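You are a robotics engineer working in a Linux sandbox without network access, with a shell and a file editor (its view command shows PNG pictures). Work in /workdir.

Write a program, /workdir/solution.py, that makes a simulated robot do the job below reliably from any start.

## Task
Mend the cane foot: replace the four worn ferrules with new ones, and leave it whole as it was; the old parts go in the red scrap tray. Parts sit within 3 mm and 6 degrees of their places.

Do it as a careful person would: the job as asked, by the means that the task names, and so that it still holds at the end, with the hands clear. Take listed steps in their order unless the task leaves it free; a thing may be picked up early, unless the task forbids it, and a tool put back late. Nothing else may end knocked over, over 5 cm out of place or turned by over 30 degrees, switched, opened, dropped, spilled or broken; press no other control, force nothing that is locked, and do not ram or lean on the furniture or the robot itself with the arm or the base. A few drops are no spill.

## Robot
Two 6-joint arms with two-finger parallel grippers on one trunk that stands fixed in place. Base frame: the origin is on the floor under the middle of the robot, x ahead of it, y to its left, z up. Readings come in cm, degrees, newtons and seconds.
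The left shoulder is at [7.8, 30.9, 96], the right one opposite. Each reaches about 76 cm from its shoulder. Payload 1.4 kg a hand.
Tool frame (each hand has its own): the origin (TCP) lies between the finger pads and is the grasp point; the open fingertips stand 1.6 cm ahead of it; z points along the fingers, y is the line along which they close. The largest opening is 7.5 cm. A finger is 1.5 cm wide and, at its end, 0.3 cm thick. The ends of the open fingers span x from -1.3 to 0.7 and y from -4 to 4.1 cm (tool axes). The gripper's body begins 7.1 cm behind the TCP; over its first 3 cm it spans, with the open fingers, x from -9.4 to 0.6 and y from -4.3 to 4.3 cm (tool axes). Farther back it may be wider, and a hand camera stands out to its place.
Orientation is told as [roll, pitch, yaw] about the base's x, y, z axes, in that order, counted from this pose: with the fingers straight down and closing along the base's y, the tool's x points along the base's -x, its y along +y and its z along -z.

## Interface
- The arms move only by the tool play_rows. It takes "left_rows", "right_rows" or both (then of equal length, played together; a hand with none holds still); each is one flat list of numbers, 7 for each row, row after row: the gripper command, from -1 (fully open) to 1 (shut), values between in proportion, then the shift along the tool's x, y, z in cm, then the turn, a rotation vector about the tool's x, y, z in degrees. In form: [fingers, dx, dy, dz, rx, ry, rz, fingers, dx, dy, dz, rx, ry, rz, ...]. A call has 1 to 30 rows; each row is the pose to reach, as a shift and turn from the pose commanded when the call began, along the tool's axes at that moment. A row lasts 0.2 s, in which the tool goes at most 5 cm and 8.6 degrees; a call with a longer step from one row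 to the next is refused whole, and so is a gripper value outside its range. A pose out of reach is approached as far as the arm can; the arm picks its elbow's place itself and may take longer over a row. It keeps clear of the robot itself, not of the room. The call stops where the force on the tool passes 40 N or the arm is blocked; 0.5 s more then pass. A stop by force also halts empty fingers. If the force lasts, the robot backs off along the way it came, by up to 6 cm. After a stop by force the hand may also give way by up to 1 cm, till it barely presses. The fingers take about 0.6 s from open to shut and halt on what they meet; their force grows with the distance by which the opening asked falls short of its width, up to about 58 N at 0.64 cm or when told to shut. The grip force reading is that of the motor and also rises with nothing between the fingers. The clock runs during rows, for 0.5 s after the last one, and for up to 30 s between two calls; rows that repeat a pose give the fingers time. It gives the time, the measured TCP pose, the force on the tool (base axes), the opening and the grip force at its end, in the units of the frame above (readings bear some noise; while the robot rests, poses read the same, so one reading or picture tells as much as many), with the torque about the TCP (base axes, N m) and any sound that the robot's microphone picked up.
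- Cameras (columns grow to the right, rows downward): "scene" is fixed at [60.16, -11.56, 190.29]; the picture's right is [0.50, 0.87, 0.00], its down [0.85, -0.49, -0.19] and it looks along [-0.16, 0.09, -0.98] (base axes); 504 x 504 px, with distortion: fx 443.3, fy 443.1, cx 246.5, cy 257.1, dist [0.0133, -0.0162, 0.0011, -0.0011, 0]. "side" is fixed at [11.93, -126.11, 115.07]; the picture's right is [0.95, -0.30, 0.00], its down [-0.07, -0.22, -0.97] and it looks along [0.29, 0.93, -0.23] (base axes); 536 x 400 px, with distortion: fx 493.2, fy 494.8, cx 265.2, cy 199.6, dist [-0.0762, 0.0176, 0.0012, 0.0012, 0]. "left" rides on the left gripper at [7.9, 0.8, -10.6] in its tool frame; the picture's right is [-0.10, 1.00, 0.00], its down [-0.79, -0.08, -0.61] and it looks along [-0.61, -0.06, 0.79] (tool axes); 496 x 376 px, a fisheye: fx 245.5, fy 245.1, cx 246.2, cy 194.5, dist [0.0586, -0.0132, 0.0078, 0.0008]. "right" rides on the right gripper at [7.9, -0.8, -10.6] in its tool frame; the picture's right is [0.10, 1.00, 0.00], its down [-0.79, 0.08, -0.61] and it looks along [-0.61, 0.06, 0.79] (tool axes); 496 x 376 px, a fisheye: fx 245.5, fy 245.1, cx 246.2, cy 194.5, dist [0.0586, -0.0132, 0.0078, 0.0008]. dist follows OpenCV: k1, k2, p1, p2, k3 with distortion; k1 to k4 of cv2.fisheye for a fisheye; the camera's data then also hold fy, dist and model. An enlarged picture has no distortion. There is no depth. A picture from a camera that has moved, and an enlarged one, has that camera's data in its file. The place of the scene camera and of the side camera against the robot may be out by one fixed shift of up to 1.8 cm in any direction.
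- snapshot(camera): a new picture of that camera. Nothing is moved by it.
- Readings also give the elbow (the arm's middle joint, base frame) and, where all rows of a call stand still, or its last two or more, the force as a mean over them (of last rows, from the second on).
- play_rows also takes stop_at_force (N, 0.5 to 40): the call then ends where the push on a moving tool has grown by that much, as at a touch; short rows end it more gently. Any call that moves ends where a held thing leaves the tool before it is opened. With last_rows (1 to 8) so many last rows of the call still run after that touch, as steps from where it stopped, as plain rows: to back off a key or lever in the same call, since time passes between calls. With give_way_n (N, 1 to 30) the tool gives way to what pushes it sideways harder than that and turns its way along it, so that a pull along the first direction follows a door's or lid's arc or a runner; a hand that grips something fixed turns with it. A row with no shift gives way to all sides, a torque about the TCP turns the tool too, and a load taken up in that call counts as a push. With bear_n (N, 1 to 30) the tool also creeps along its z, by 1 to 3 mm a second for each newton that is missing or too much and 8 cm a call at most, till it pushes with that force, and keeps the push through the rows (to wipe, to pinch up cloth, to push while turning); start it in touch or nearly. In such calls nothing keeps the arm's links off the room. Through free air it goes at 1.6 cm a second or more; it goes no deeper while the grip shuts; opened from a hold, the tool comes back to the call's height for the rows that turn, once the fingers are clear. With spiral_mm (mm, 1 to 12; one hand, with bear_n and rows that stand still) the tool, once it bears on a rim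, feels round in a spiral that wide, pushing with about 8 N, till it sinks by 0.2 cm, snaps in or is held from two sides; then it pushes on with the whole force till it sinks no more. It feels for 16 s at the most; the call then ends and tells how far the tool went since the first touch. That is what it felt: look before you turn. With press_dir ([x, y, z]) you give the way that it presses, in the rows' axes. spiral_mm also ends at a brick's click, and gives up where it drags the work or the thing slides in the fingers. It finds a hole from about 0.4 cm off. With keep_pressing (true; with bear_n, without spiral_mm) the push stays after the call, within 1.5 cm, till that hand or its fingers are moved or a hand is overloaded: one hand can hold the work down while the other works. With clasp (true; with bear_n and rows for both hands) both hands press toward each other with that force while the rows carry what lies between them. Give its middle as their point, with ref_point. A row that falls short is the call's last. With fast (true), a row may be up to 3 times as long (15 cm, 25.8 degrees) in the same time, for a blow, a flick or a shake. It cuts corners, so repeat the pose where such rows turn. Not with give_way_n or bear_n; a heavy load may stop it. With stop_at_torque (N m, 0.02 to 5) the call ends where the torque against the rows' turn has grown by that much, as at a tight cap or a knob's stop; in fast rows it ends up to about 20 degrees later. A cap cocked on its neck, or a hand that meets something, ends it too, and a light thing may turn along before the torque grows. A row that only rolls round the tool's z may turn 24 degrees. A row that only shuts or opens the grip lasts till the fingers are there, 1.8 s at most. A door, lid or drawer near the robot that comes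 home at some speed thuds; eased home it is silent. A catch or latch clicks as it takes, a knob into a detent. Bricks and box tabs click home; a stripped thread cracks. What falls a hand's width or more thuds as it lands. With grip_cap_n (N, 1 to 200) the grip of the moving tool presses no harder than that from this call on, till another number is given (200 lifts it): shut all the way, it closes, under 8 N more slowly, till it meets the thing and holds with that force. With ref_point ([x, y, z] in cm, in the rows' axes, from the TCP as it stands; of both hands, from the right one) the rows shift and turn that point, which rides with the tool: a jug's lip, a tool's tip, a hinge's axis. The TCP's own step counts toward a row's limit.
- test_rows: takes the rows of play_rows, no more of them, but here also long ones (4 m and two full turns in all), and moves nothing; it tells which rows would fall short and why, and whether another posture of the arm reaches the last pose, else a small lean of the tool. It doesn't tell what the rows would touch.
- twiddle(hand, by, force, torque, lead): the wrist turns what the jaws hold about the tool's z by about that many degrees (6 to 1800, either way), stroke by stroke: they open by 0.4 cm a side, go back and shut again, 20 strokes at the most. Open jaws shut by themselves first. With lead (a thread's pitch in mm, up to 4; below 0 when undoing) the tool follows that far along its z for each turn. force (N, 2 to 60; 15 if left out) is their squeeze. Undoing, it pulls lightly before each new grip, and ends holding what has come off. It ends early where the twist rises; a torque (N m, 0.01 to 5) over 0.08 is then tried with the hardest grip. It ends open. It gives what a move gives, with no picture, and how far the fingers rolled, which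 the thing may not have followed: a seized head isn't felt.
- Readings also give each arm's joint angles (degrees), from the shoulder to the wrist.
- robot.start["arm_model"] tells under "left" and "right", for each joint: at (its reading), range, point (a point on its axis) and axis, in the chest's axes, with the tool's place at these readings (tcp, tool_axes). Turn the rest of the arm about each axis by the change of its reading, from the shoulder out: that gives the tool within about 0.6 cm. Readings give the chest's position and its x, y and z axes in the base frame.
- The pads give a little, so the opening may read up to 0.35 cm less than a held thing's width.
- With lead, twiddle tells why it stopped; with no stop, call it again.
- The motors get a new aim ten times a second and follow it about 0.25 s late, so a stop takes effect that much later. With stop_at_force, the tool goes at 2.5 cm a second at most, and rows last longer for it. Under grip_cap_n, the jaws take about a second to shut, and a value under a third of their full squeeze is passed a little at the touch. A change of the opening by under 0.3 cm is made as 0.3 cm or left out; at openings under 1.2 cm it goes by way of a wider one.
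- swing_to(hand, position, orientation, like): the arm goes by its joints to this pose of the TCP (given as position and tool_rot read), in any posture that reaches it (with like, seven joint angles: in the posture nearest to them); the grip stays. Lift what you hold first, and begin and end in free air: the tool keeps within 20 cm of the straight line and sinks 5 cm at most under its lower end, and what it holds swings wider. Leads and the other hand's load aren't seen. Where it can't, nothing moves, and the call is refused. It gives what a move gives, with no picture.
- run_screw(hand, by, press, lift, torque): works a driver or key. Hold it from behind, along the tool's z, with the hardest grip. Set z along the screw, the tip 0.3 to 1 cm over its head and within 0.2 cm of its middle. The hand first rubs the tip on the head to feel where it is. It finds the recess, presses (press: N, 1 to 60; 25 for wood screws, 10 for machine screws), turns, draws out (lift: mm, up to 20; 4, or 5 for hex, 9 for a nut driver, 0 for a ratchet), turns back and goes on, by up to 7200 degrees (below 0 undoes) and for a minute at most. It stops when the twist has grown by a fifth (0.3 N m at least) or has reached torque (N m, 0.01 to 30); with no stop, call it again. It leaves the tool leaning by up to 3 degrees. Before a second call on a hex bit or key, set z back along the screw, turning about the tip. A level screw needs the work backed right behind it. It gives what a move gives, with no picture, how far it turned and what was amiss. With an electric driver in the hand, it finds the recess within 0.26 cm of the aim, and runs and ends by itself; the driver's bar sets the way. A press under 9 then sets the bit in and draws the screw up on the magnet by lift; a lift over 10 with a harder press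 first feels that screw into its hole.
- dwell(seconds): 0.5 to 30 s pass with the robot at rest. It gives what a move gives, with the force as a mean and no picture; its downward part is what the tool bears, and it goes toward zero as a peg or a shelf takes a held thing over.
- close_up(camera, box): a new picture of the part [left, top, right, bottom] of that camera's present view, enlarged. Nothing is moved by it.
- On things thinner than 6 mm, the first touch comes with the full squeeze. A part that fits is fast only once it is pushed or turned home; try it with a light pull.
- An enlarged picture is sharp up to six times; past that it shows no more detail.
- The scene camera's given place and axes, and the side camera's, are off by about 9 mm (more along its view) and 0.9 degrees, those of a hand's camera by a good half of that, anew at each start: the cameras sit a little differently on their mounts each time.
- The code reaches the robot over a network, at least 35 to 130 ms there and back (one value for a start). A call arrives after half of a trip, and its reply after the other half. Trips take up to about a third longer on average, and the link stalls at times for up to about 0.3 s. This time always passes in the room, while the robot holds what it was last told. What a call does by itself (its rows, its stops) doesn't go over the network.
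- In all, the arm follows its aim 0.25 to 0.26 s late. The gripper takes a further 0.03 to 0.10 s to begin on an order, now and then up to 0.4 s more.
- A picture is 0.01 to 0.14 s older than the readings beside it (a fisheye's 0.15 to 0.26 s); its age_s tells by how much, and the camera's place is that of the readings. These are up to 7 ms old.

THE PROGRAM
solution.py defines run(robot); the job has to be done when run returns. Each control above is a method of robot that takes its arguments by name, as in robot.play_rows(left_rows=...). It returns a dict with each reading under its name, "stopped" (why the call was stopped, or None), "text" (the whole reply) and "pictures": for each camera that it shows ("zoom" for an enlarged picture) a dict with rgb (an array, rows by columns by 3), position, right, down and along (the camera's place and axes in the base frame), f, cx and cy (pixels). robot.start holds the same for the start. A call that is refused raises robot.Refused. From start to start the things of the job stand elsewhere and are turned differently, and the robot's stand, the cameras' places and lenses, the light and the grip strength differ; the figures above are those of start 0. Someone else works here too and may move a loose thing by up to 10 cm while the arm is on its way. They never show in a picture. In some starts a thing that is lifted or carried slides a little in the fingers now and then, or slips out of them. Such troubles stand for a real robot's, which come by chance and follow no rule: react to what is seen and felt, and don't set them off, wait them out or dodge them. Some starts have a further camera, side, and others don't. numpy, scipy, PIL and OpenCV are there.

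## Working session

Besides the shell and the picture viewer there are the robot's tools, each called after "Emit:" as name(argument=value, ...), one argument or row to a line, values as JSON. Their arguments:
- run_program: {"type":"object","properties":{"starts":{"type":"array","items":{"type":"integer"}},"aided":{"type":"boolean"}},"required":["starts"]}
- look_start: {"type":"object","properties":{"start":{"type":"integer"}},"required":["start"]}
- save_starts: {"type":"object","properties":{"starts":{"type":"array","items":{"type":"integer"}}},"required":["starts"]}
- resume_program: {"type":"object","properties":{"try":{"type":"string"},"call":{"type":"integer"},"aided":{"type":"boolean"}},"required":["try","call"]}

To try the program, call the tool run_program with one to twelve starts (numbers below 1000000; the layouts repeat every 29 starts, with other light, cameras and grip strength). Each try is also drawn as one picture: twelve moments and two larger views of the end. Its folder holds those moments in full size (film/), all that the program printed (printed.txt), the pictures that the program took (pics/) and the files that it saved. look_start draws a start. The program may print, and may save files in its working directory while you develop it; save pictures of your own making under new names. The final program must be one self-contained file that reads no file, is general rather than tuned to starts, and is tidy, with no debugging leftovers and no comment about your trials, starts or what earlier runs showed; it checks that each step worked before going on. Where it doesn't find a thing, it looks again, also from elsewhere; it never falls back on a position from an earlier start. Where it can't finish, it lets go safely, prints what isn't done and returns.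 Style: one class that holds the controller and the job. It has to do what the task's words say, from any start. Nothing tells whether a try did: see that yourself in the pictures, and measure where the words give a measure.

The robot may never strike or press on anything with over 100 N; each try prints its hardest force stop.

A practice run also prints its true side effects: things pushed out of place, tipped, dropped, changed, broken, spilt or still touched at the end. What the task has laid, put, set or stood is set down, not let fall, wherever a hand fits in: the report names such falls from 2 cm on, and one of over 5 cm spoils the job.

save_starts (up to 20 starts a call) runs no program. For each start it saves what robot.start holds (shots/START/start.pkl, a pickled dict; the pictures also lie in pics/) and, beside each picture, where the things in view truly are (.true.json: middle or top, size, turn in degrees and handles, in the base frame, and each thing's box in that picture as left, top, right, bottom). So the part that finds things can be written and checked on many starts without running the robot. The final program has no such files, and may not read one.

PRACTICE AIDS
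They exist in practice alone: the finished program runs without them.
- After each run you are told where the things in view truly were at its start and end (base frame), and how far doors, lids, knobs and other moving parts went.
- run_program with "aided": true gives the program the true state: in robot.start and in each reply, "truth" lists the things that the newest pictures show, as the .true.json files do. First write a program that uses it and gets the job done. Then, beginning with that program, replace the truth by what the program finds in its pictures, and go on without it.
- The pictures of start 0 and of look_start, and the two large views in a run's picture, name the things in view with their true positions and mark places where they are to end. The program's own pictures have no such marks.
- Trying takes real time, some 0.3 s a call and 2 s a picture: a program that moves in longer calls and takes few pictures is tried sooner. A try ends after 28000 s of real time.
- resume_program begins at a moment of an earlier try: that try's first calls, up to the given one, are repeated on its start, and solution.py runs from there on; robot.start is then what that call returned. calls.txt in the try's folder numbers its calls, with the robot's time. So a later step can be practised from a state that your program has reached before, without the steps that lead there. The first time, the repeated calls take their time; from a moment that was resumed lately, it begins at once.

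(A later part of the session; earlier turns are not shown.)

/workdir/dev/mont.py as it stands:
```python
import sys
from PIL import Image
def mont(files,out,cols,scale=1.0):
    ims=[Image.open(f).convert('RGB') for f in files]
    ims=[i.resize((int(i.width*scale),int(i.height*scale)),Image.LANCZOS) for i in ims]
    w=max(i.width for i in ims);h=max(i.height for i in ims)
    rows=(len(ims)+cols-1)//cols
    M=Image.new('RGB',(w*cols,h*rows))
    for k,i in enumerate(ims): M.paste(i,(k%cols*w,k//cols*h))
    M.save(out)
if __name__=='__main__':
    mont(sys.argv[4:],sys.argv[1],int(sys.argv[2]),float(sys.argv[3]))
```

View /workdir/dev/m2.png

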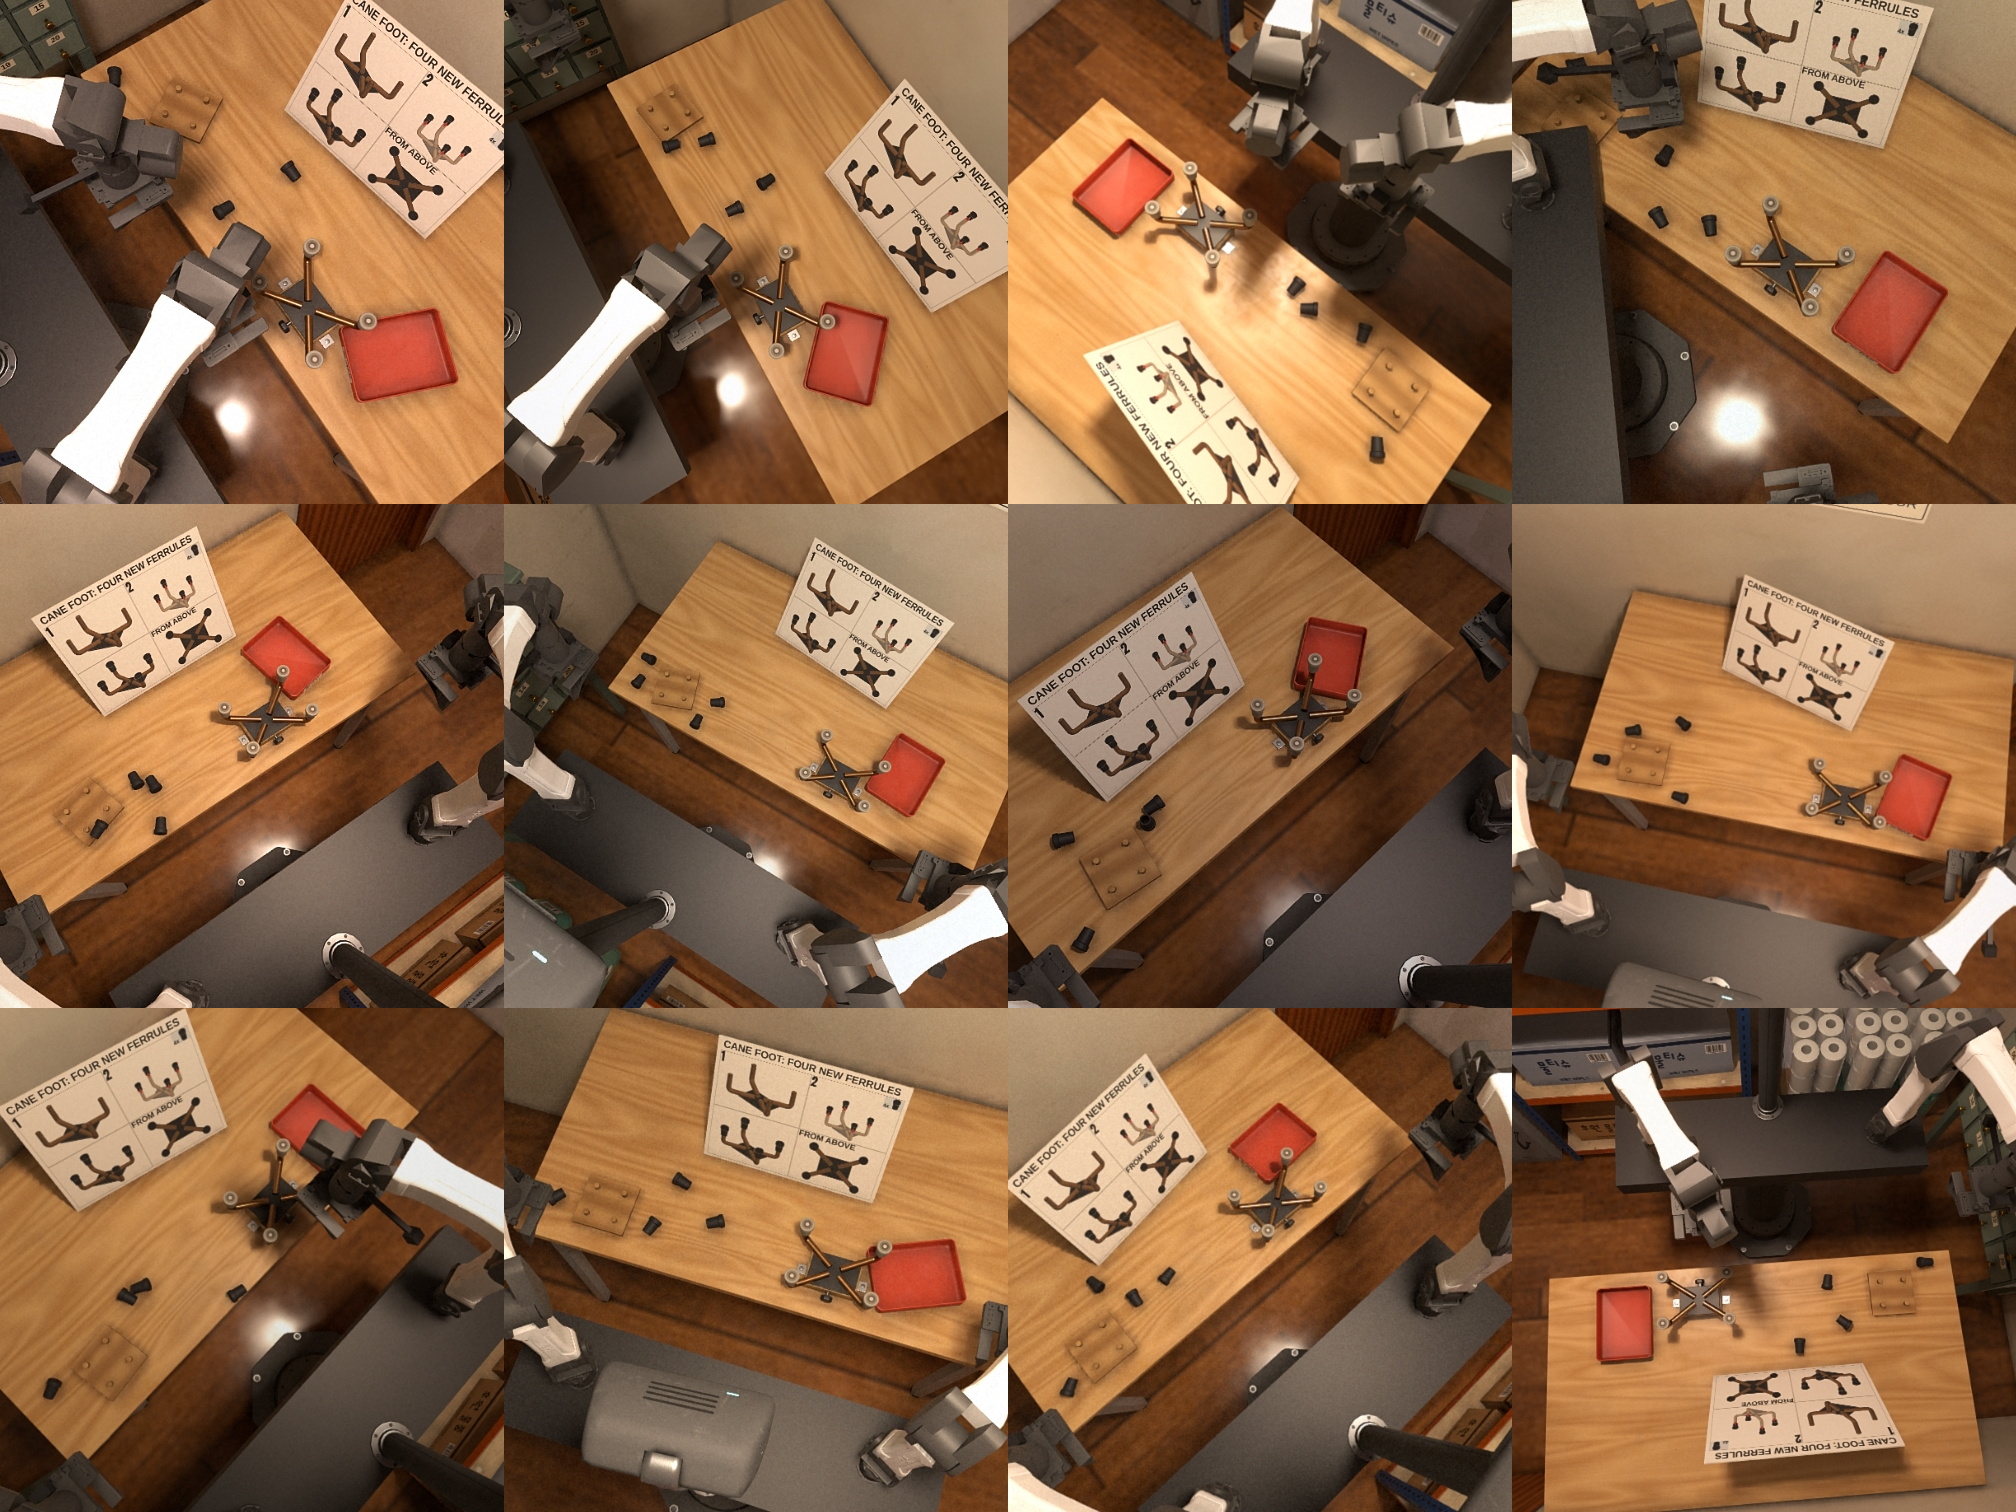

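```bash
cd /workdir; cat > solution.py <<'E'
import numpy as np, time
def run(robot):
    r=robot.close_up(camera='scene',box=[130,265,260,395]); print(r.keys(), r['pictures'].keys(), {k:(v if k!='rgb' else v.shape) for k,v in r['pictures']['zoom'].items()})
    r=robot.close_up(camera='scene',box=[320,160,450,290])
    r=robot.close_up(camera='side',box=[230,185,350,305])
    r=robot.close_up(camera='side',box=[340,120,490,270])
    r=robot.close_up(camera='left',box=[130,130,300,260]); print({k:(v if k!='rgb' else v.shape) for k,v in r['pictures']['zoom'].items()})
    r=robot.play_rows(right_rows=[-1,0,0,0,0,0,0, -1,-2,2,0,0,0,0]); print(r['text'], r['pictures'].keys())
    r=robot.test_rows(right_rows=[-1,-30,20,10,0,0,0, -1,-30,20,10,0,80,0,-1,-30,20,10,0,-80,0]); print(r)
    r=robot.dwell(seconds=0.5); print(r['text'],r['pictures'].keys())
    print([m for m in dir(robot)])
E
```

```text
(no output)
```

Emit:
run_program(
  starts=[0],
  aided=true,
)

```text
start 0: the program ran to its end; ended at 3 s after 8 calls; force stops 0; side effects: none; picture: runs/003_start0/film.png
truly, at the start (base frame, cm): new ferrule middle [47.9, 19.8, 75.4], turned 174.0 degrees; new ferrule middle [51.4, 45.6, 75.4], turned 38.0 degrees; new ferrule middle [41.2, 43.3, 75.4], turned 124.0 degrees; new ferrule middle [60.8, -2.0, 75.4], turned -102.0 degrees; worn ferrule middle [42.5, -14.5, 84.4], turned -90.0 degrees; worn ferrule middle [54.5, -14.5, 84.4], turned -90.0 degrees; worn ferrule middle [42.5, -31.5, 84.4], turned -90.0 degrees; worn ferrule middle [54.5, -31.5, 84.4], turned -90.0 degrees; red scrap tray top [53.0, -44.5, 74.4], turned -90.0 degrees; peg board middle [48.9, 34.3, 75.3], turned -91.0 degrees; scrap tray middle [53.0, -44.5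, 75.7], turned -90.0 degrees
truly, at the end (base frame, cm): new ferrule middle [47.9, 19.8, 75.4], turned 174.0 degrees; new ferrule middle [51.4, 45.6, 75.4], turned 38.0 degrees; new ferrule middle [41.2, 43.3, 75.4], turned 124.0 degrees; new ferrule middle [60.8, -2.0, 75.4], turned -102.0 degrees; worn ferrule middle [42.5, -14.5, 84.4], turned -90.0 degrees; worn ferrule middle [54.5, -14.5, 84.4], turned -90.0 degrees; worn ferrule middle [42.5, -31.5, 84.4], turned -90.0 degrees; worn ferrule middle [54.5, -31.5, 84.4], turned -90.0 degrees; red scrap tray top [53.0, -44.5, 74.4], turned -90.0 degrees; peg board middle [48.9, 34.3, 75.3], turned -91.0 degrees; scrap tray middle [53.0, -44.5, 75.7], turned -90.0 degrees
.6, 75.4], 'size': [3.2, 3.2, 4.0], 'yaw': 38.0, 'tilt': 82, 'foot_top_z': [73.0, 77.8]}, {'name': 'new ferrule', 'centre': [41.2, 43.3, 75.4], 'size': [3.2, 3.2, 4.0], 'yaw': 124.0, 'tilt': 82, 'foot_top_z': [73.3, 77.5]}, {'name': 'new ferrule', 'centre': [60.8, -2.0, 75.4], 'size': [3.2, 3.2, 4.0], 'yaw': -102.0, 'tilt': 82, 'foot_top_z': [73.3, 77.5]}, {'name': 'worn ferrule', 'centre': [42.5, -14.5, 84.4], 'size': [3.2, 3.2, 4.0], 'yaw': -90.0, 'tilt': 0, 'foot_top_z': [82.4, 86.4]}, {'name': 'worn ferrule', 'centre': [54.5, -14.5, 84.4], 'size': [3.2, 3.2, 4.0], 'yaw': -90.0, 'tilt': 0, 'foot_top_z': [82.4, 86.4]}, {'name': 'worn ferrule', 'centre': [42.5, -31.5, 84.4], 'size': [3.2, 3.2, 4.0], 'yaw': -90.0, 'tilt': 0, 'foot_top_z': [82.4, 86.4]}, {'name': 'worn ferrule', 'centre': [54.5, -31.5, 84.4], 'size': [3.2, 3.2, 4.0], 'yaw': -90.0, 'tilt': 0, 'foot_top_z': [82.4, 86.4]}, {'name': 'red scrap tray', 'top': [53.0, -44.5, 74.4], 'size': [14.0, 19.0], 'yaw': -90.0}, {'name': 'peg board', 'centre': [48.9, 34.3, 75.3], 'size': [12.5,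 12.5, 2.6], 'yaw': -91.0, 'tilt': 0, 'foot_top_z': [74.0, 76.6]}, {'name': 'scrap tray', 'centre': [53.0, -44.5, 75.7], 'size': [15.0, 20.0, 3.5], 'yaw': -90.0, 'tilt': 0, 'foot_top_z': [74.0, 77.5]}], 'pictures': {}}
t: 2.6
left_position: [27.9, 44.08, 101.7]
left_tool_rot: [0.5, 0.3, 0.6]
left_force: [-0.6, 1.0, 0.2]
left_mean force: [-0.27, 0.09, -0.33]
left_wrist_torque: [0.01, 0.02, 0.01]
left_gripper_width: 7.49
left_finger_force: 0.1
left_joint angles: [-27.9, 6.3, 0.0, 89.6, 84.2, 90.6, -27.3]
left_elbow: [10.28, 32.3, 122.19]
right_position: [26.11, -46.54, 102.25]
right_tool_rot: [-0.4, 0.0, -0.2]
right_force: [-3.6, 1.1, -2.6]
right_mean force: [-3.98, 2.0, -2.41]
right_wrist_torque: [0.01, -0.01, 0.05]
right_gripper_width: 7.49
right_finger_force: 0.1
right_joint angles: [-33.9, 5.7, 0.0, 88.9, 85.2, 90.3, -33.7]
right_elbow: [9.81, -32.6, 122.3]
chest position: [-0.02, 0.0, 96.01]
chest axes: [[1.0, 0.0, 0.0], [0.0, 1.0, 0.0], [0.0, 0.0, 1.0]] dict_keys([])
['Refused', '__class__', '__delattr__', '__dict__', '__dir__', '__doc__', '__eq__', '__firstlineno__', '__format__', '__ge__', '__getattr__', '__getattribute__', '__getstate__', '__gt__', '__hash__', '__init__', '__init_subclass__', '__le__', '__lt__', '__module__', '__ne__', '__new__', '__reduce__', '__reduce_ex__', '__repr__', '__setattr__', '__sizeof__', '__static_attributes__', '__str__', '__subclasshook__', '__weakref__', '_answer', '_n', 'start']
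```

```bash
cd /workdir; ls -R runs/003_start0 | head -60; cut -c1-900 runs/003_start0/printed.txt | head -40; cat runs/003_start0/calls.txt
```

```text
runs/003_start0:
calls.txt
film
film.png
pics
printed.txt
solution.py

runs/003_start0/film:
00_0s.png
01_0s.png
02_0s.png
03_0s.png
04_0s.png
05_0s.png
06_3s.png
07_3s.png
08_3s.png
09_3s.png
10_3s.png
11_3s.png

runs/003_start0/pics:
000_left.json
000_left.png
000_right.json
000_right.png
000_scene.json
000_scene.png
000_side.json
000_side.png
001_zoom.json
001_zoom.png
002_zoom.json
002_zoom.png
003_zoom.json
003_zoom.png
004_zoom.json
004_zoom.png
005_zoom.json
005_zoom.png
dict_keys(['stopped', 'text', '3.88 times; it has an f, cx and cy of its own', 'truth', 'pictures']) dict_keys(['zoom']) {'position': array([ 60.16, -11.56, 190.29]), 'right': array([0.4952, 0.8688, 0.    ]), 'down': array([ 0.8531, -0.4863, -0.1889]), 'along': array([-0.1641,  0.0935, -0.982 ]), 'f': 1720.7, 'cx': 451.3, 'cy': -30.4, 'age_s': 0.032, 'rgb': (504, 504, 3)}
{'position': array([ 20.01,  44.64, 112.39]), 'right': array([0.0866, 0.9962, 0.0086]), 'down': array([ 0.7908, -0.074 ,  0.6075]), 'along': array([ 0.6059, -0.0459, -0.7943]), 'f': 668.0, 'cx': 344.4, 'cy': 246.3, 'age_s': 0.226, 'rgb': (496, 496, 3)}
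t: 1.4
left_position: [27.9, 44.08, 101.7]
left_tool_rot: [0.5, 0.3, 0.6]
left_force: [0.0, 0.2, -0.8]
left_wrist_torque: [0.01, -0.02, 0.01]
left_gripper_width: 7.49
left_finger_force: 0.2
left_joint angles: [-27.9, 6.3, 0.0, 89.6, 84.2, 90.6, -27.3]
left_elbow: [10.28, 32.3, 122.19]
right_position: [26.11, -46.63, 102.25]
right_tool_rot: [-0.4, 0.0, 0.5]
right_force: [-4.0, 3.0, -1.8]
right_wrist_torque: [-0.02, 0.05, 0.08]
right_gripper_width: 7.49
right_finger_force: 0.0
right_joint angles: [-33.9, 5.7, 0.0, 89.0, 85.2, 90.3, -34.4]
right_elbow: [9.81, -32.6, 122.3]
right joints allow a turn about the tool's z of: [160.0, -80.0]
chest position: [-0.02, 0.0, 96.01]
chest axes: [[1.0, 0.0, 0.0], [0.0, 1.0, 0.0], [0.0, 0.0, 1.0]] dict_keys([])
{'stopped': None, 'text': 'right hand would fall short: row 1, 2, 3 (row 1: joint 4 at its end (1 is at the shoulder); short by 10.4 cm and 0.0 degrees; another posture of the arm reaches the last pose)', 'right hand would fall short': 'row 1, 2, 3 (row 1: joint 4 at its end (1 is at the shoulder); short by 10.4 cm and 0.0 degrees; another posture of the arm reaches the last pose)', 'truth': [{'name': 'new ferrule', 'centre': [47.9, 19.8, 75.4], 'size': [3.2, 3.2, 4.0], 'yaw': 174.0, 'tilt': 82, 'foot_top_z': [73.0, 77.8]}, {'name': 'new ferrule', 'centre': [51.4, 45.6, 75.4], 'size': [3.2, 3.2, 4.0], 'yaw': 38.0, 'tilt': 82, 'foot_top_z': [73.0, 77.8]}, {'name': 'new ferrule', 'centre': [41.2, 43.3, 75.4], 'size': [3.2, 3.2, 4.0], 'yaw': 124.0, 'tilt': 82, 'foot_top_z': [73.3, 77.5]}, {'name': 'new ferrule', 'centre': [60.8, -2.0, 75.4], 'size': [3.2, 3.2, 4.0], 'yaw': -102.0, 'tilt': 8
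t: 2.6
left_position: [27.9, 44.08, 101.7]
left_tool_rot: [0.5, 0.3, 0.6]
left_force: [-0.6, 1.0, 0.2]
left_mean force: [-0.27, 0.09, -0.33]
left_wrist_torque: [0.01, 0.02, 0.01]
left_gripper_width: 7.49
left_finger_force: 0.1
left_joint angles: [-27.9, 6.3, 0.0, 89.6, 84.2, 90.6, -27.3]
left_elbow: [10.28, 32.3, 122.19]
right_position: [26.11, -46.54, 102.25]
right_tool_rot: [-0.4, 0.0, -0.2]
right_force: [-3.6, 1.1, -2.6]
right_mean force: [-3.98, 2.0, -2.41]
right_wrist_torque: [0.01, -0.01, 0.05]
right_gripper_width: 7.49
right_finger_force: 0.1
1 0.1 s close_up
2 0.1 s close_up
3 0.2 s close_up
4 0.3 s close_up
5 0.4 s close_up
6 1.4 s play_rows
7 1.5 s test_rows
8 2.6 s dwell
```

```bash
cd /workdir; python3 dev/mont.py dev/m1.png 3 1 runs/003_start0/pics/00[1-5]_zoom.png runs/003_start0/film/11_3s.png
```

```text
(no output)
```

View /workdir/dev/m1.png

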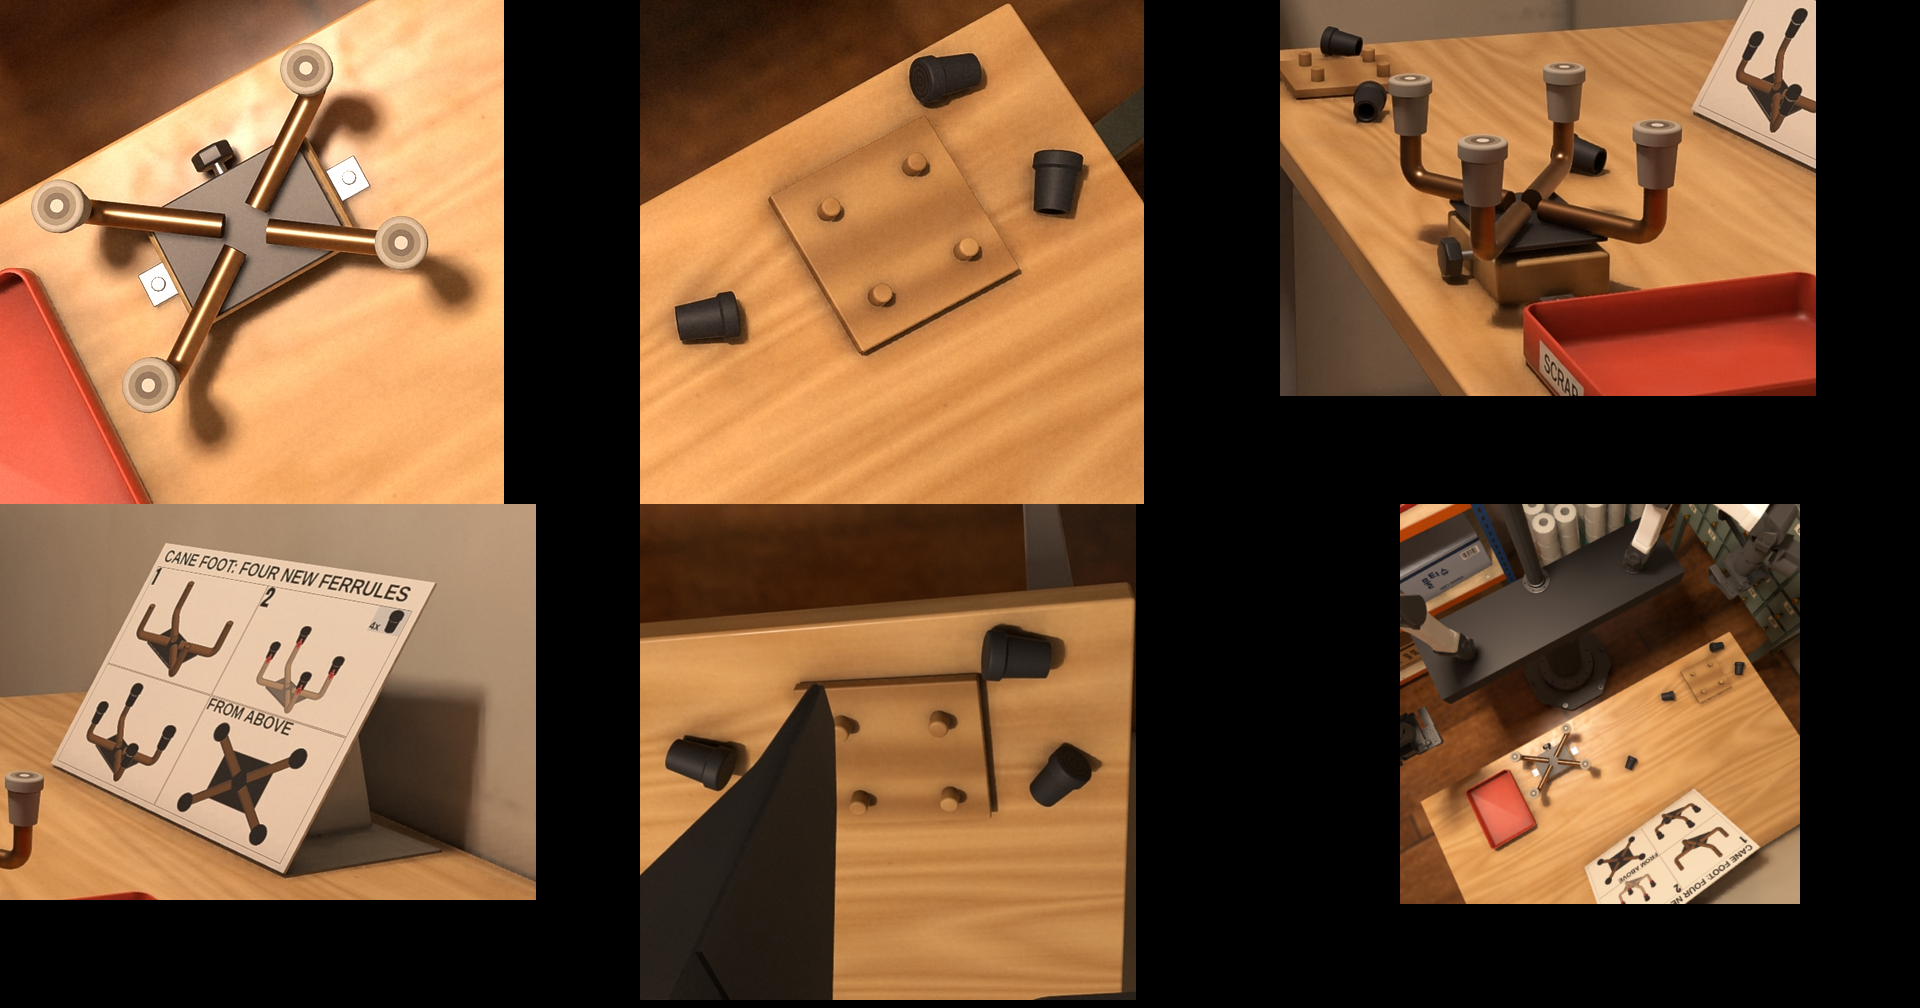

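```bash
cd /workdir; cat > dev/kin.py <<'E'
import numpy as np, pickle
from scipy.spatial.transform import Rotation as Rot
R0=np.diag([-1.,1,-1])
def rv(v): return Rot.from_rotvec(v).as_matrix()
def lg(R): return Rot.from_matrix(R).as_rotvec()
class Arm:
    def __init__(s,m,chest):
        k=[i for i in range(7) if np.linalg.norm(m['axis'][i])>.5]
        s.k=k
        s.q0=np.radians(np.array(m['at'])[k]); s.lim=np.radians(np.array(m['range'])[k])
        s.pt=np.array(m['point'])[k]+chest; s.ax=np.array(m['axis'])[k]; s.ax/=np.linalg.norm(s.ax,axis=1)[:,None]
        s.p=np.array(m['tcp'])+chest; s.R=Rot.from_matrix(np.array(m['tool_axes']).T).as_matrix()
    def fk(s,q,jac=False):
        R=np.eye(3);t=np.zeros(3);A=[];P=[]
        for i in range(6):
            A.append(R@s.ax[i]);P.append(R@s.pt[i]+t)
            r=rv(s.ax[i]*(q[i]-s.q0[i]))
            t=t+R@(s.pt[i]-r@s.pt[i]);R=R@r
        p=R@s.p+t
        if jac:
            A=np.array(A);P=np.array(P)
            return p,R@s.R,np.vstack([np.cross(A,p-P).T,A.T]),P
        return p,R@s.R
    def ik(s,p,R,q):
        q=q.copy()
        for i in range(60):
            pp,RR,J,_=s.fk(q,True)
            e=np.r_[p-pp,20*lg(R@RR.T)];J=J.copy();J[3:]*=20
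            if np.linalg.norm(e)<.01: return q
            d=np.linalg.solve(J.T@J+1*np.eye(6),J.T@e)
            q=np.clip(q+d*min(1,.5/abs(d).max()),s.lim[:,0],s.lim[:,1])
        return None
def tool(az,t):
    return rv([0,0,np.radians(az)])@rv([0,-np.radians(t),0])@R0
if __name__=='__main__':
    d=pickle.load(open('shots/0/start.pkl','rb'))
    a=Arm(d['arm_model']['right'],np.array(d['chest position']))
    z=np.radians([0,0,90,0,90,0]);print(np.round(a.fk(z,True)[3],2),np.round(a.fk(z)[0],2),np.round(a.fk(z)[1],3))
    for p in [(45,-30,76),(50,0,76),(42,0,76),(60,0,76),(50,15,76),(42.5,-31.5,88),(54.5,-31.5,88),(42.5,-14.5,88),(54.5,-14.5,88),(54.5,-4.5,88),(37.5,-39.5,88),(50,0,95)]:
        print(p, 'bearing',round(np.degrees(np.arctan2(p[1]+30,p[0]-6))))
        for t in ([-40,-30,-20,0,20,35] if p[2]<80 else [-55,0,50,60]):
            s=''
            for az in range(-180,180,10):
                q=a.ik(np.array(p,float),tool(az,t),np.radians([np.degrees(np.arctan2(p[1]+30,p[0]-6)),40,90,45,90,np.clip(np.degrees(np.arctan2(p[1]+30,p[0]-6))-az,-100,100)]))
                s+='.' if q is None else str(int(min(9,np.degrees(np.min(np.minimum(q-a.lim[:,0],a.lim[:,1]-q)))/3)))
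            print('   %4d'%t,s[:18],s[18:])
E
python3 dev/kin.py
```

```text
[[  5.98 -30.    91.92]
 [  7.98 -29.99  96.01]
 [  7.98 -30.   122.41]
 [ 32.48 -30.   128.42]
 [ 39.88 -30.   132.37]
 [ 43.41 -30.   128.42]] [ 56.51 -30.   124.02] [[ 0.  0.  1.]
 [-0.  1. -0.]
 [-1. -0.  0.]]
(45, -30, 76) bearing 0
    -40 .....05999840..... ......04899950....
    -30 .....0489998520... ....0258999840....
    -20 ......379999975432 2234579999973.....
      0 ......148999999999 9999999999841.....
     20 .......15899999999 999999999851......
     35 ........2599999999 99999999952.......
(50, 0, 76) bearing 34
    -40 .........059...... ..............940.
    -30 .........048...... ..............840.
    -20 .........048...... .............4730.
      0 ..........264..... .............552..
     20 .............58999 9999999999974.....
     35 .............59999 9999999999993.....
(42, 0, 76) bearing 40
    -40 ..........3896.... .............7983.
    -30 ..........37994... ............49973.
    -20 ..........269974.. ...........479962.
      0 ..........14799999 98888888999999740.
     20 ...........1589999 9999999999999851..
     35 ............269999 999999999999962...
(60, 0, 76) bearing 29
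    -40 .................. ..................
    -30 .................. ..................
    -20 .................. ..................
      0 .................. ..................
     20 .................. ..................
     35 .................. 9999999...........
(50, 15, 76) bearing 46
    -40 .................. ..................
    -30 .................. ..................
    -20 .................. ..................
      0 .................. ..................
     20 .................. ..................
     35 .................. ...8999...........
(42.5, -31.5, 88) bearing -2
    -55 .....28973........ ........05995.....
      0 ......259999998888 8888899999740.....
     50 .........279999999 9999999950........
     60 ..........49999977 778999981.........
(54.5, -31.5, 88) bearing -2
    -55 ......493......... ..........672.....
      0 ......144321...... .......123430.....
     50 ..........69999999 999999993.........
     60 ..........59999999 999999992.........
(42.5, -14.5, 88) bearing 23
    -55 ........4994...... ...........16971..
      0 ........0379888777 776777777888952...
     50 ...........0599999 999999999983......
     60 ............289999 999999999960......
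(54.5, -14.5, 88) bearing 18
    -55 ........39........ ............471...
      0 ........120....... ............120...
     50 ............499999 99999999980.......
     60 ............499999 9999999999........
(54.5, -4.5, 88) bearing 28
    -55 .........36....... ..............60..
      0 .................. ..................
     50 ..............8999 99999999994.......
     60 ..............9999 99999999996.......
(37.5, -39.5, 88) bearing -17
    -55 ...179962......... ......048994......
      0 ....04799999999999 99999999962.......
     50 ........3899999878 89999972..........
     60 ........0699976544 5689993...........
(50, 0, 95) bearing 34
    -55 ..........5....... ..............14..
      0 .................. ..................
     50 ...............799 99999999995.......
     60 ...............999 99999999999.......
```

```bash
cd /workdir; cat > dev/base0.py <<'E'
import numpy as np, pickle, cv2
from scipy.spatial.transform import Rotation as Rot
R0=np.diag([-1.,1,-1])
def rv(v): return cv2.Rodrigues(np.asarray(v,float))[0]
def lg(R): return Rot.from_matrix(R).as_rotvec()
def tool(az,t): return rv([0,0,np.radians(az)])@rv([0,-np.radians(t),0])@R0
class Arm:
    def __init__(s,m,chest):
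        k=[i for i in range(7) if np.linalg.norm(m['axis'][i])>.5]
        s.k=k
        s.q0=np.radians(np.array(m['at'])[k]); s.lim=np.radians(np.array(m['range'])[k])
        s.pt=np.array(m['point'])[k]+chest; s.ax=np.array(m['axis'])[k]; s.ax/=np.linalg.norm(s.ax,axis=1)[:,None]
        s.p=np.array(m['tcp'])+chest; s.R=Rot.from_matrix(np.array(m['tool_axes']).T).as_matrix()
    def fk(s,q,jac=False):
        R=np.eye(3);t=np.zeros(3);A=[];P=[]
        for i in range(6):
            A.append(R@s.ax[i]);P.append(R@s.pt[i]+t)
            r=rv(s.ax[i]*(q[i]-s.q0[i]))
            t=t+R@(s.pt[i]-r@s.pt[i]);R=R@r
        p=R@s.p+t
        if jac:
            A=np.array(A);P=np.array(P)
            return p,R@s.R,np.vstack([np.cross(A,p-P).T,A.T]),P
        return p,R@s.R
    def ik(s,p,R,q):
        q=q.copy()
        for i in range(80):
            pp,RR,J,_=s.fk(q,True)
            e=np.r_[p-pp,20*lg(R@RR.T)];J=J.copy();J[3:]*=20
            if np.linalg.norm(e)<.003: return q
            d=np.linalg.solve(J.T@J+1*np.eye(6),J.T@e)
            q=np.clip(q+d*min(1,.5/abs(d).max()),s.lim[:,0],s.lim[:,1])
        return None
class B:
    def __init__(s,robot):
        s.r=robot; s.last=robot.start; s.log=[]
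        st=robot.start
        if 'arm_model' not in st: st=pickle.load(open('/workdir/shots/0/start.pkl','rb'))
        s.arm={h:Arm(st['arm_model'][h],np.array(st['chest position'])) for h in('left','right')}
        s.cmd={h:s.pose(h) for h in s.arm}; s.g={h:-1 for h in s.arm}
    def pose(s,h):
        return np.array(s.last[h+'_position']),Rot.from_euler('xyz',s.last[h+'_tool_rot'],degrees=True).as_matrix()@R0
    def q(s,h): return np.radians(np.array(s.last[h+'_joint angles'])[s.arm[h].k])
    def play(s,h,poses,g=None,**kw):
        if g is not None: s.g[h]=g
        for i in range(0,len(poses),30):
            p0,Rc=s.cmd[h];rows=[]
            for p,R in poses[i:i+30]: rows+=[s.g[h],*(Rc.T@(p-p0)),*np.degrees(lg(Rc.T@R))]
            r=s.r.play_rows(**{h+'_rows':[float(x) for x in rows]},**kw); s.last=r
            s.cmd[h]=poses[i:i+30][-1]
            s.log.append(('play',h,s.cmd[h],{k:v for k,v in r.items() if k!='pictures'}))
            if r['stopped']:
                print('STOP',r['stopped']); s.cmd[h]=s.pose(h); break
        return r
    def line(s,h,p,R=None,step=3,g=None,hold=0,**kw):
        p0,Rc=s.cmd[h]; R=Rc if R is None else R; p=np.array(p,float); w=lg(Rc.T@R)
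        n=int(max(np.linalg.norm(p-p0)/step,np.degrees(np.linalg.norm(w))/7))+1
        return s.play(h,[(p0+(p-p0)*k/n,Rc@rv(w*k/n)) for k in range(1,n+1)]+[(p,R)]*hold,g,**kw)
    def snap(s,c,box=None,tag=''):
        r=s.r.snapshot(camera=c) if box is None else s.r.close_up(camera=c,box=box)
        p=list(r['pictures'].values())[0]
        s.log.append(('pic',c,tag,p,{h:(s.pose(h),s.q(h)) for h in s.arm},r.get('truth')))
        return p
    def show(s,h,tag=''):
        p,R=s.pose(h);c=s.cmd[h]
        print(tag,h,'p',p.round(2),'err',(p-c[0]).round(2),'rot',np.degrees(lg(R@c[1].T)).round(1),'F',s.last[h+'_force'],'w',s.last[h+'_gripper_width'],s.last[h+'_finger_force'],'q',np.degrees(s.q(h)).round(1))
    def save(s): pickle.dump(s.log,open('log.pkl','wb'))
E
cat > dev/e1.py <<'E'
def run(robot):
    b=B(robot)
    # look at the cane from several postures
    for p,az,t in [((33,-30,100),0,0),((36,-24,98),10,20),((38,-22,96),10,35),((36,-30,95),20,50),((36,-16,95),-10,50),((40,-30,99),50,10),((40,-20,99),-40,10),((40,-31.5,92),0,55),((34,-23,93),0,55)]:
        b.line('right',p,tool(az,t),hold=1); b.show('right',(az,t)); b.snap('right',tag='cane')
    b.line('right',(35,-30,100),tool(0,40),hold=1)
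    for ax in range(3):
        for d in [.1]*8+[-.1]*14+[.1]*6:
            b.line('right',b.cmd['right'][0]+d*np.eye(3)[ax])
    b.line('right',(30,-45,102),tool(0,0),hold=1)
    b.snap('side',[100,0,300,200],'grip')
    b.line('right',(30,-45,102),tool(0,50),hold=1)
    b.snap('side',[80,0,280,200],'grip')
    b.line('right',(30,-45,102),tool(-90,0),hold=1)
    b.snap('side',[100,0,300,200],'grip')
    b.line('right',(30,-45,102),tool(0,0),hold=1)
    b.line('right',(30,-45,102),tool(70,0),hold=1)
    b.snap('side',[100,0,300,200],'grip')
    for g in (-1,-.5,0,.5,1):
        b.line('right',b.cmd['right'][0],g=g,hold=3); b.show('right',g); b.snap('right',tag='fingers')
    b.save()
E
cat dev/base0.py dev/e1.py > solution.py
```

```text
(no output)
```

Emit:
run_program(
  starts=[0],
  aided=true,
)

```text
start 0: the program ran to its end; ended at 110 s after 122 calls; force stops 0; side effects: none; picture: runs/004_start0/film.png
truly, at the start (base frame, cm): new ferrule middle [47.9, 19.8, 75.4], turned 174.0 degrees; new ferrule middle [51.4, 45.6, 75.4], turned 38.0 degrees; new ferrule middle [41.2, 43.3, 75.4], turned 124.0 degrees; new ferrule middle [60.8, -2.0, 75.4], turned -102.0 degrees; worn ferrule middle [42.5, -14.5, 84.4], turned -90.0 degrees; worn ferrule middle [54.5, -14.5, 84.4], turned -90.0 degrees; worn ferrule middle [42.5, -31.5, 84.4], turned -90.0 degrees; worn ferrule middle [54.5, -31.5, 84.4], turned -90.0 degrees; red scrap tray top [53.0, -44.5, 74.4], turned -90.0 degrees; peg board middle [48.9, 34.3, 75.3], turned -91.0 degrees; scrap tray middle [53.0, -44.5, 75.7], turned -90.0 degrees
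truly, at the end (base frame, cm): new ferrule middle [47.9, 19.8, 75.4], turned 174.0 degrees; new ferrule middle [51.4, 45.6, 75.4], turned 38.0 degrees; new ferrule middle [41.2, 43.3, 75.4], turned 124.0 degrees; new ferrule middle [60.8, -2.0, 75.4], turned -102.0 degrees; worn ferrule middle [42.5, -14.5, 84.4], turned -90.0 degrees; worn ferrule middle [54.5, -14.5, 84.4], turned -90.0 degrees; worn ferrule middle [42.5, -31.5, 84.4], turned -90.0 degrees; worn ferrule middle [54.5, -31.5, 84.4], turned -90.0 degrees; red scrap tray top [53.0, -44.5, 74.4], turned -90.0 degrees; peg board middle [48.9, 34.3, 75.3], turned -91.0 degrees; scrap tray middle [53.0, -44.5, 75.7], turned -90.0 degrees
(0, 0) right p [ 32.29 -30.11  99.77] err [-0.71 -0.11 -0.23] rot [0.1 0.9 0.5] F [-6.1, 0.5, -2.6] w 7.49 0.0 q [-0.1  8.4 91.7 80.8 90.  -0.6]
(10, 20) right p [ 35.9  -24.17  97.76] err [-0.1  -0.17 -0.24] rot [0.  1.4 0.1] F [5.6, 0.1, 2.3] w 7.49 0.1 q [ 10.9  -0.5 105.3  56.6  90.    0.8]
(10, 35) right p [ 37.77 -22.22  95.58] err [-0.23 -0.22 -0.42] rot [-0.2  1.8  0.3] F [5.8, 0.5, 2.1] w 7.49 0.0 q [ 14.4  -7.9 120.9  33.9  92.2   3.5]
(20, 50) right p [ 35.85 -30.13  94.54] err [-0.15 -0.13 -0.46] rot [ 0.1  1.6 -1.3] F [3.2, 0.1, 2.7] w 7.49 0.1 q [ -9.  -23.6 141.3  17.4  69.2 -18.8]
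(-10, 50) right p [ 35.75 -15.92  94.67] err [-0.25  0.08 -0.33] rot [0.5 0.  1.4] F [-3.1, -5.1, -1.6] w 7.49 0.1 q [ 37.7 -12.3 133.1  19.6 123.3  34.2]
(50, 10) right p [ 39.84 -29.92  98.99] err [-0.16  0.08 -0.01] rot [-0.4 -0.6 -0.8] F [-7.2, 0.3, -3.9] w 7.49 0.0 q [  2.1  14.2  85.2  73.1  83.1 -46.7]
(-40, 10) right p [ 39.95 -20.03  99.16] err [-0.05 -0.03  0.16] rot [ 0.5 -0.6  0.6] F [-4.2, -2.3, -2.4] w 7.49 0.1 q [14.3 17.7 80.3 75.3 97.7 53.3]
(0, 55) right p [ 39.87 -31.64  91.67] err [-0.13 -0.14 -0.33] rot [ 0.4  1.3 -0.4] F [4.7, 0.6, 0.7] w 7.49 0.2 q [ -4.1 -15.4 147.6  -5.7  86.9  -1.9]
(0, 55) right p [ 34.65 -22.9   93.54] err [0.65 0.1  0.54] rot [ 0.4 -1.1  1. ] F [4.3, 0.7, 1.5] w 7.49 0.0 q [ 21.5 -30.4 152.6   3.4 106.6  12.1]
-1 right p [ 29.99 -45.17 101.82] err [-0.01 -0.17 -0.18] rot [ 0.4  0.6 -0.7] F [4.1, -1.9, 2.5] w 7.49 0.2 q [-23.5   2.5  93.3  84.9  89.8 -92.8]
-0.5 right p [ 29.99 -45.16 101.82] err [-0.01 -0.16 -0.18] rot [ 0.4  0.6 -0.7] F [2.3, -1.6, 2.1] w 5.59 0.1 q [-23.5   2.5  93.3  85.   89.8 -92.8]
0 right p [ 30.01 -45.16 101.82] err [ 0.01 -0.16 -0.18] rot [ 0.5  0.7 -0.4] F [2.2, -1.2, 2.2] w 3.8 0.1 q [-23.5   2.5  93.3  84.9  89.8 -93. ]
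0.5 right p [ 30.01 -45.15 101.81] err [ 0.01 -0.15 -0.19] rot [ 0.5  0.7 -0.5] F [2.4, -1.0, 2.1] w 1.9 0.1 q [-23.5   2.5  93.3  84.9  89.8 -93. ]
1 right p [ 29.99 -45.17 101.81] err [-0.01 -0.17 -0.19] rot [ 0.5  0.7 -0.5] F [2.6, -1.0, 1.3] w 0.0 43.8 q [-23.5   2.5  93.3  84.9  89.8 -93. ]
```

```bash
cd /workdir; ls runs/004_start0 runs/004_start0/pics | tr '\n' ' '; python3 dev/mont.py dev/m1.png 4 1 runs/004_start0/pics/00[1-9]_right.png runs/004_start0/pics/01[468]_right.png;  python3 dev/mont.py dev/m2.png 2 1 runs/004_start0/pics/*_zoom.png
```

```text
runs/004_start0: calls.txt film film.png log.pkl pics printed.txt solution.py  runs/004_start0/pics: 000_left.json 000_left.png 000_right.json 000_right.png 000_scene.json 000_scene.png 000_side.json 000_side.png 002_right.json 002_right.png 004_right.json 004_right.png 007_right.json 007_right.png 009_right.json 009_right.png 011_right.json 011_right.png 014_right.json 014_right.png 016_right.json 016_right.png 019_right.json 019_right.png 021_right.json 021_right.png 121_zoom.json 121_zoom.png 123_zoom.json 123_zoom.png 126_zoom.json 126_zoom.png 130_zoom.json 130_zoom.png 132_right.json 132_right.png 134_right.json 134_right.png 136_right.json 136_right.png 139_right.json 139_right.png 141_right.json 141_right.png 
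```

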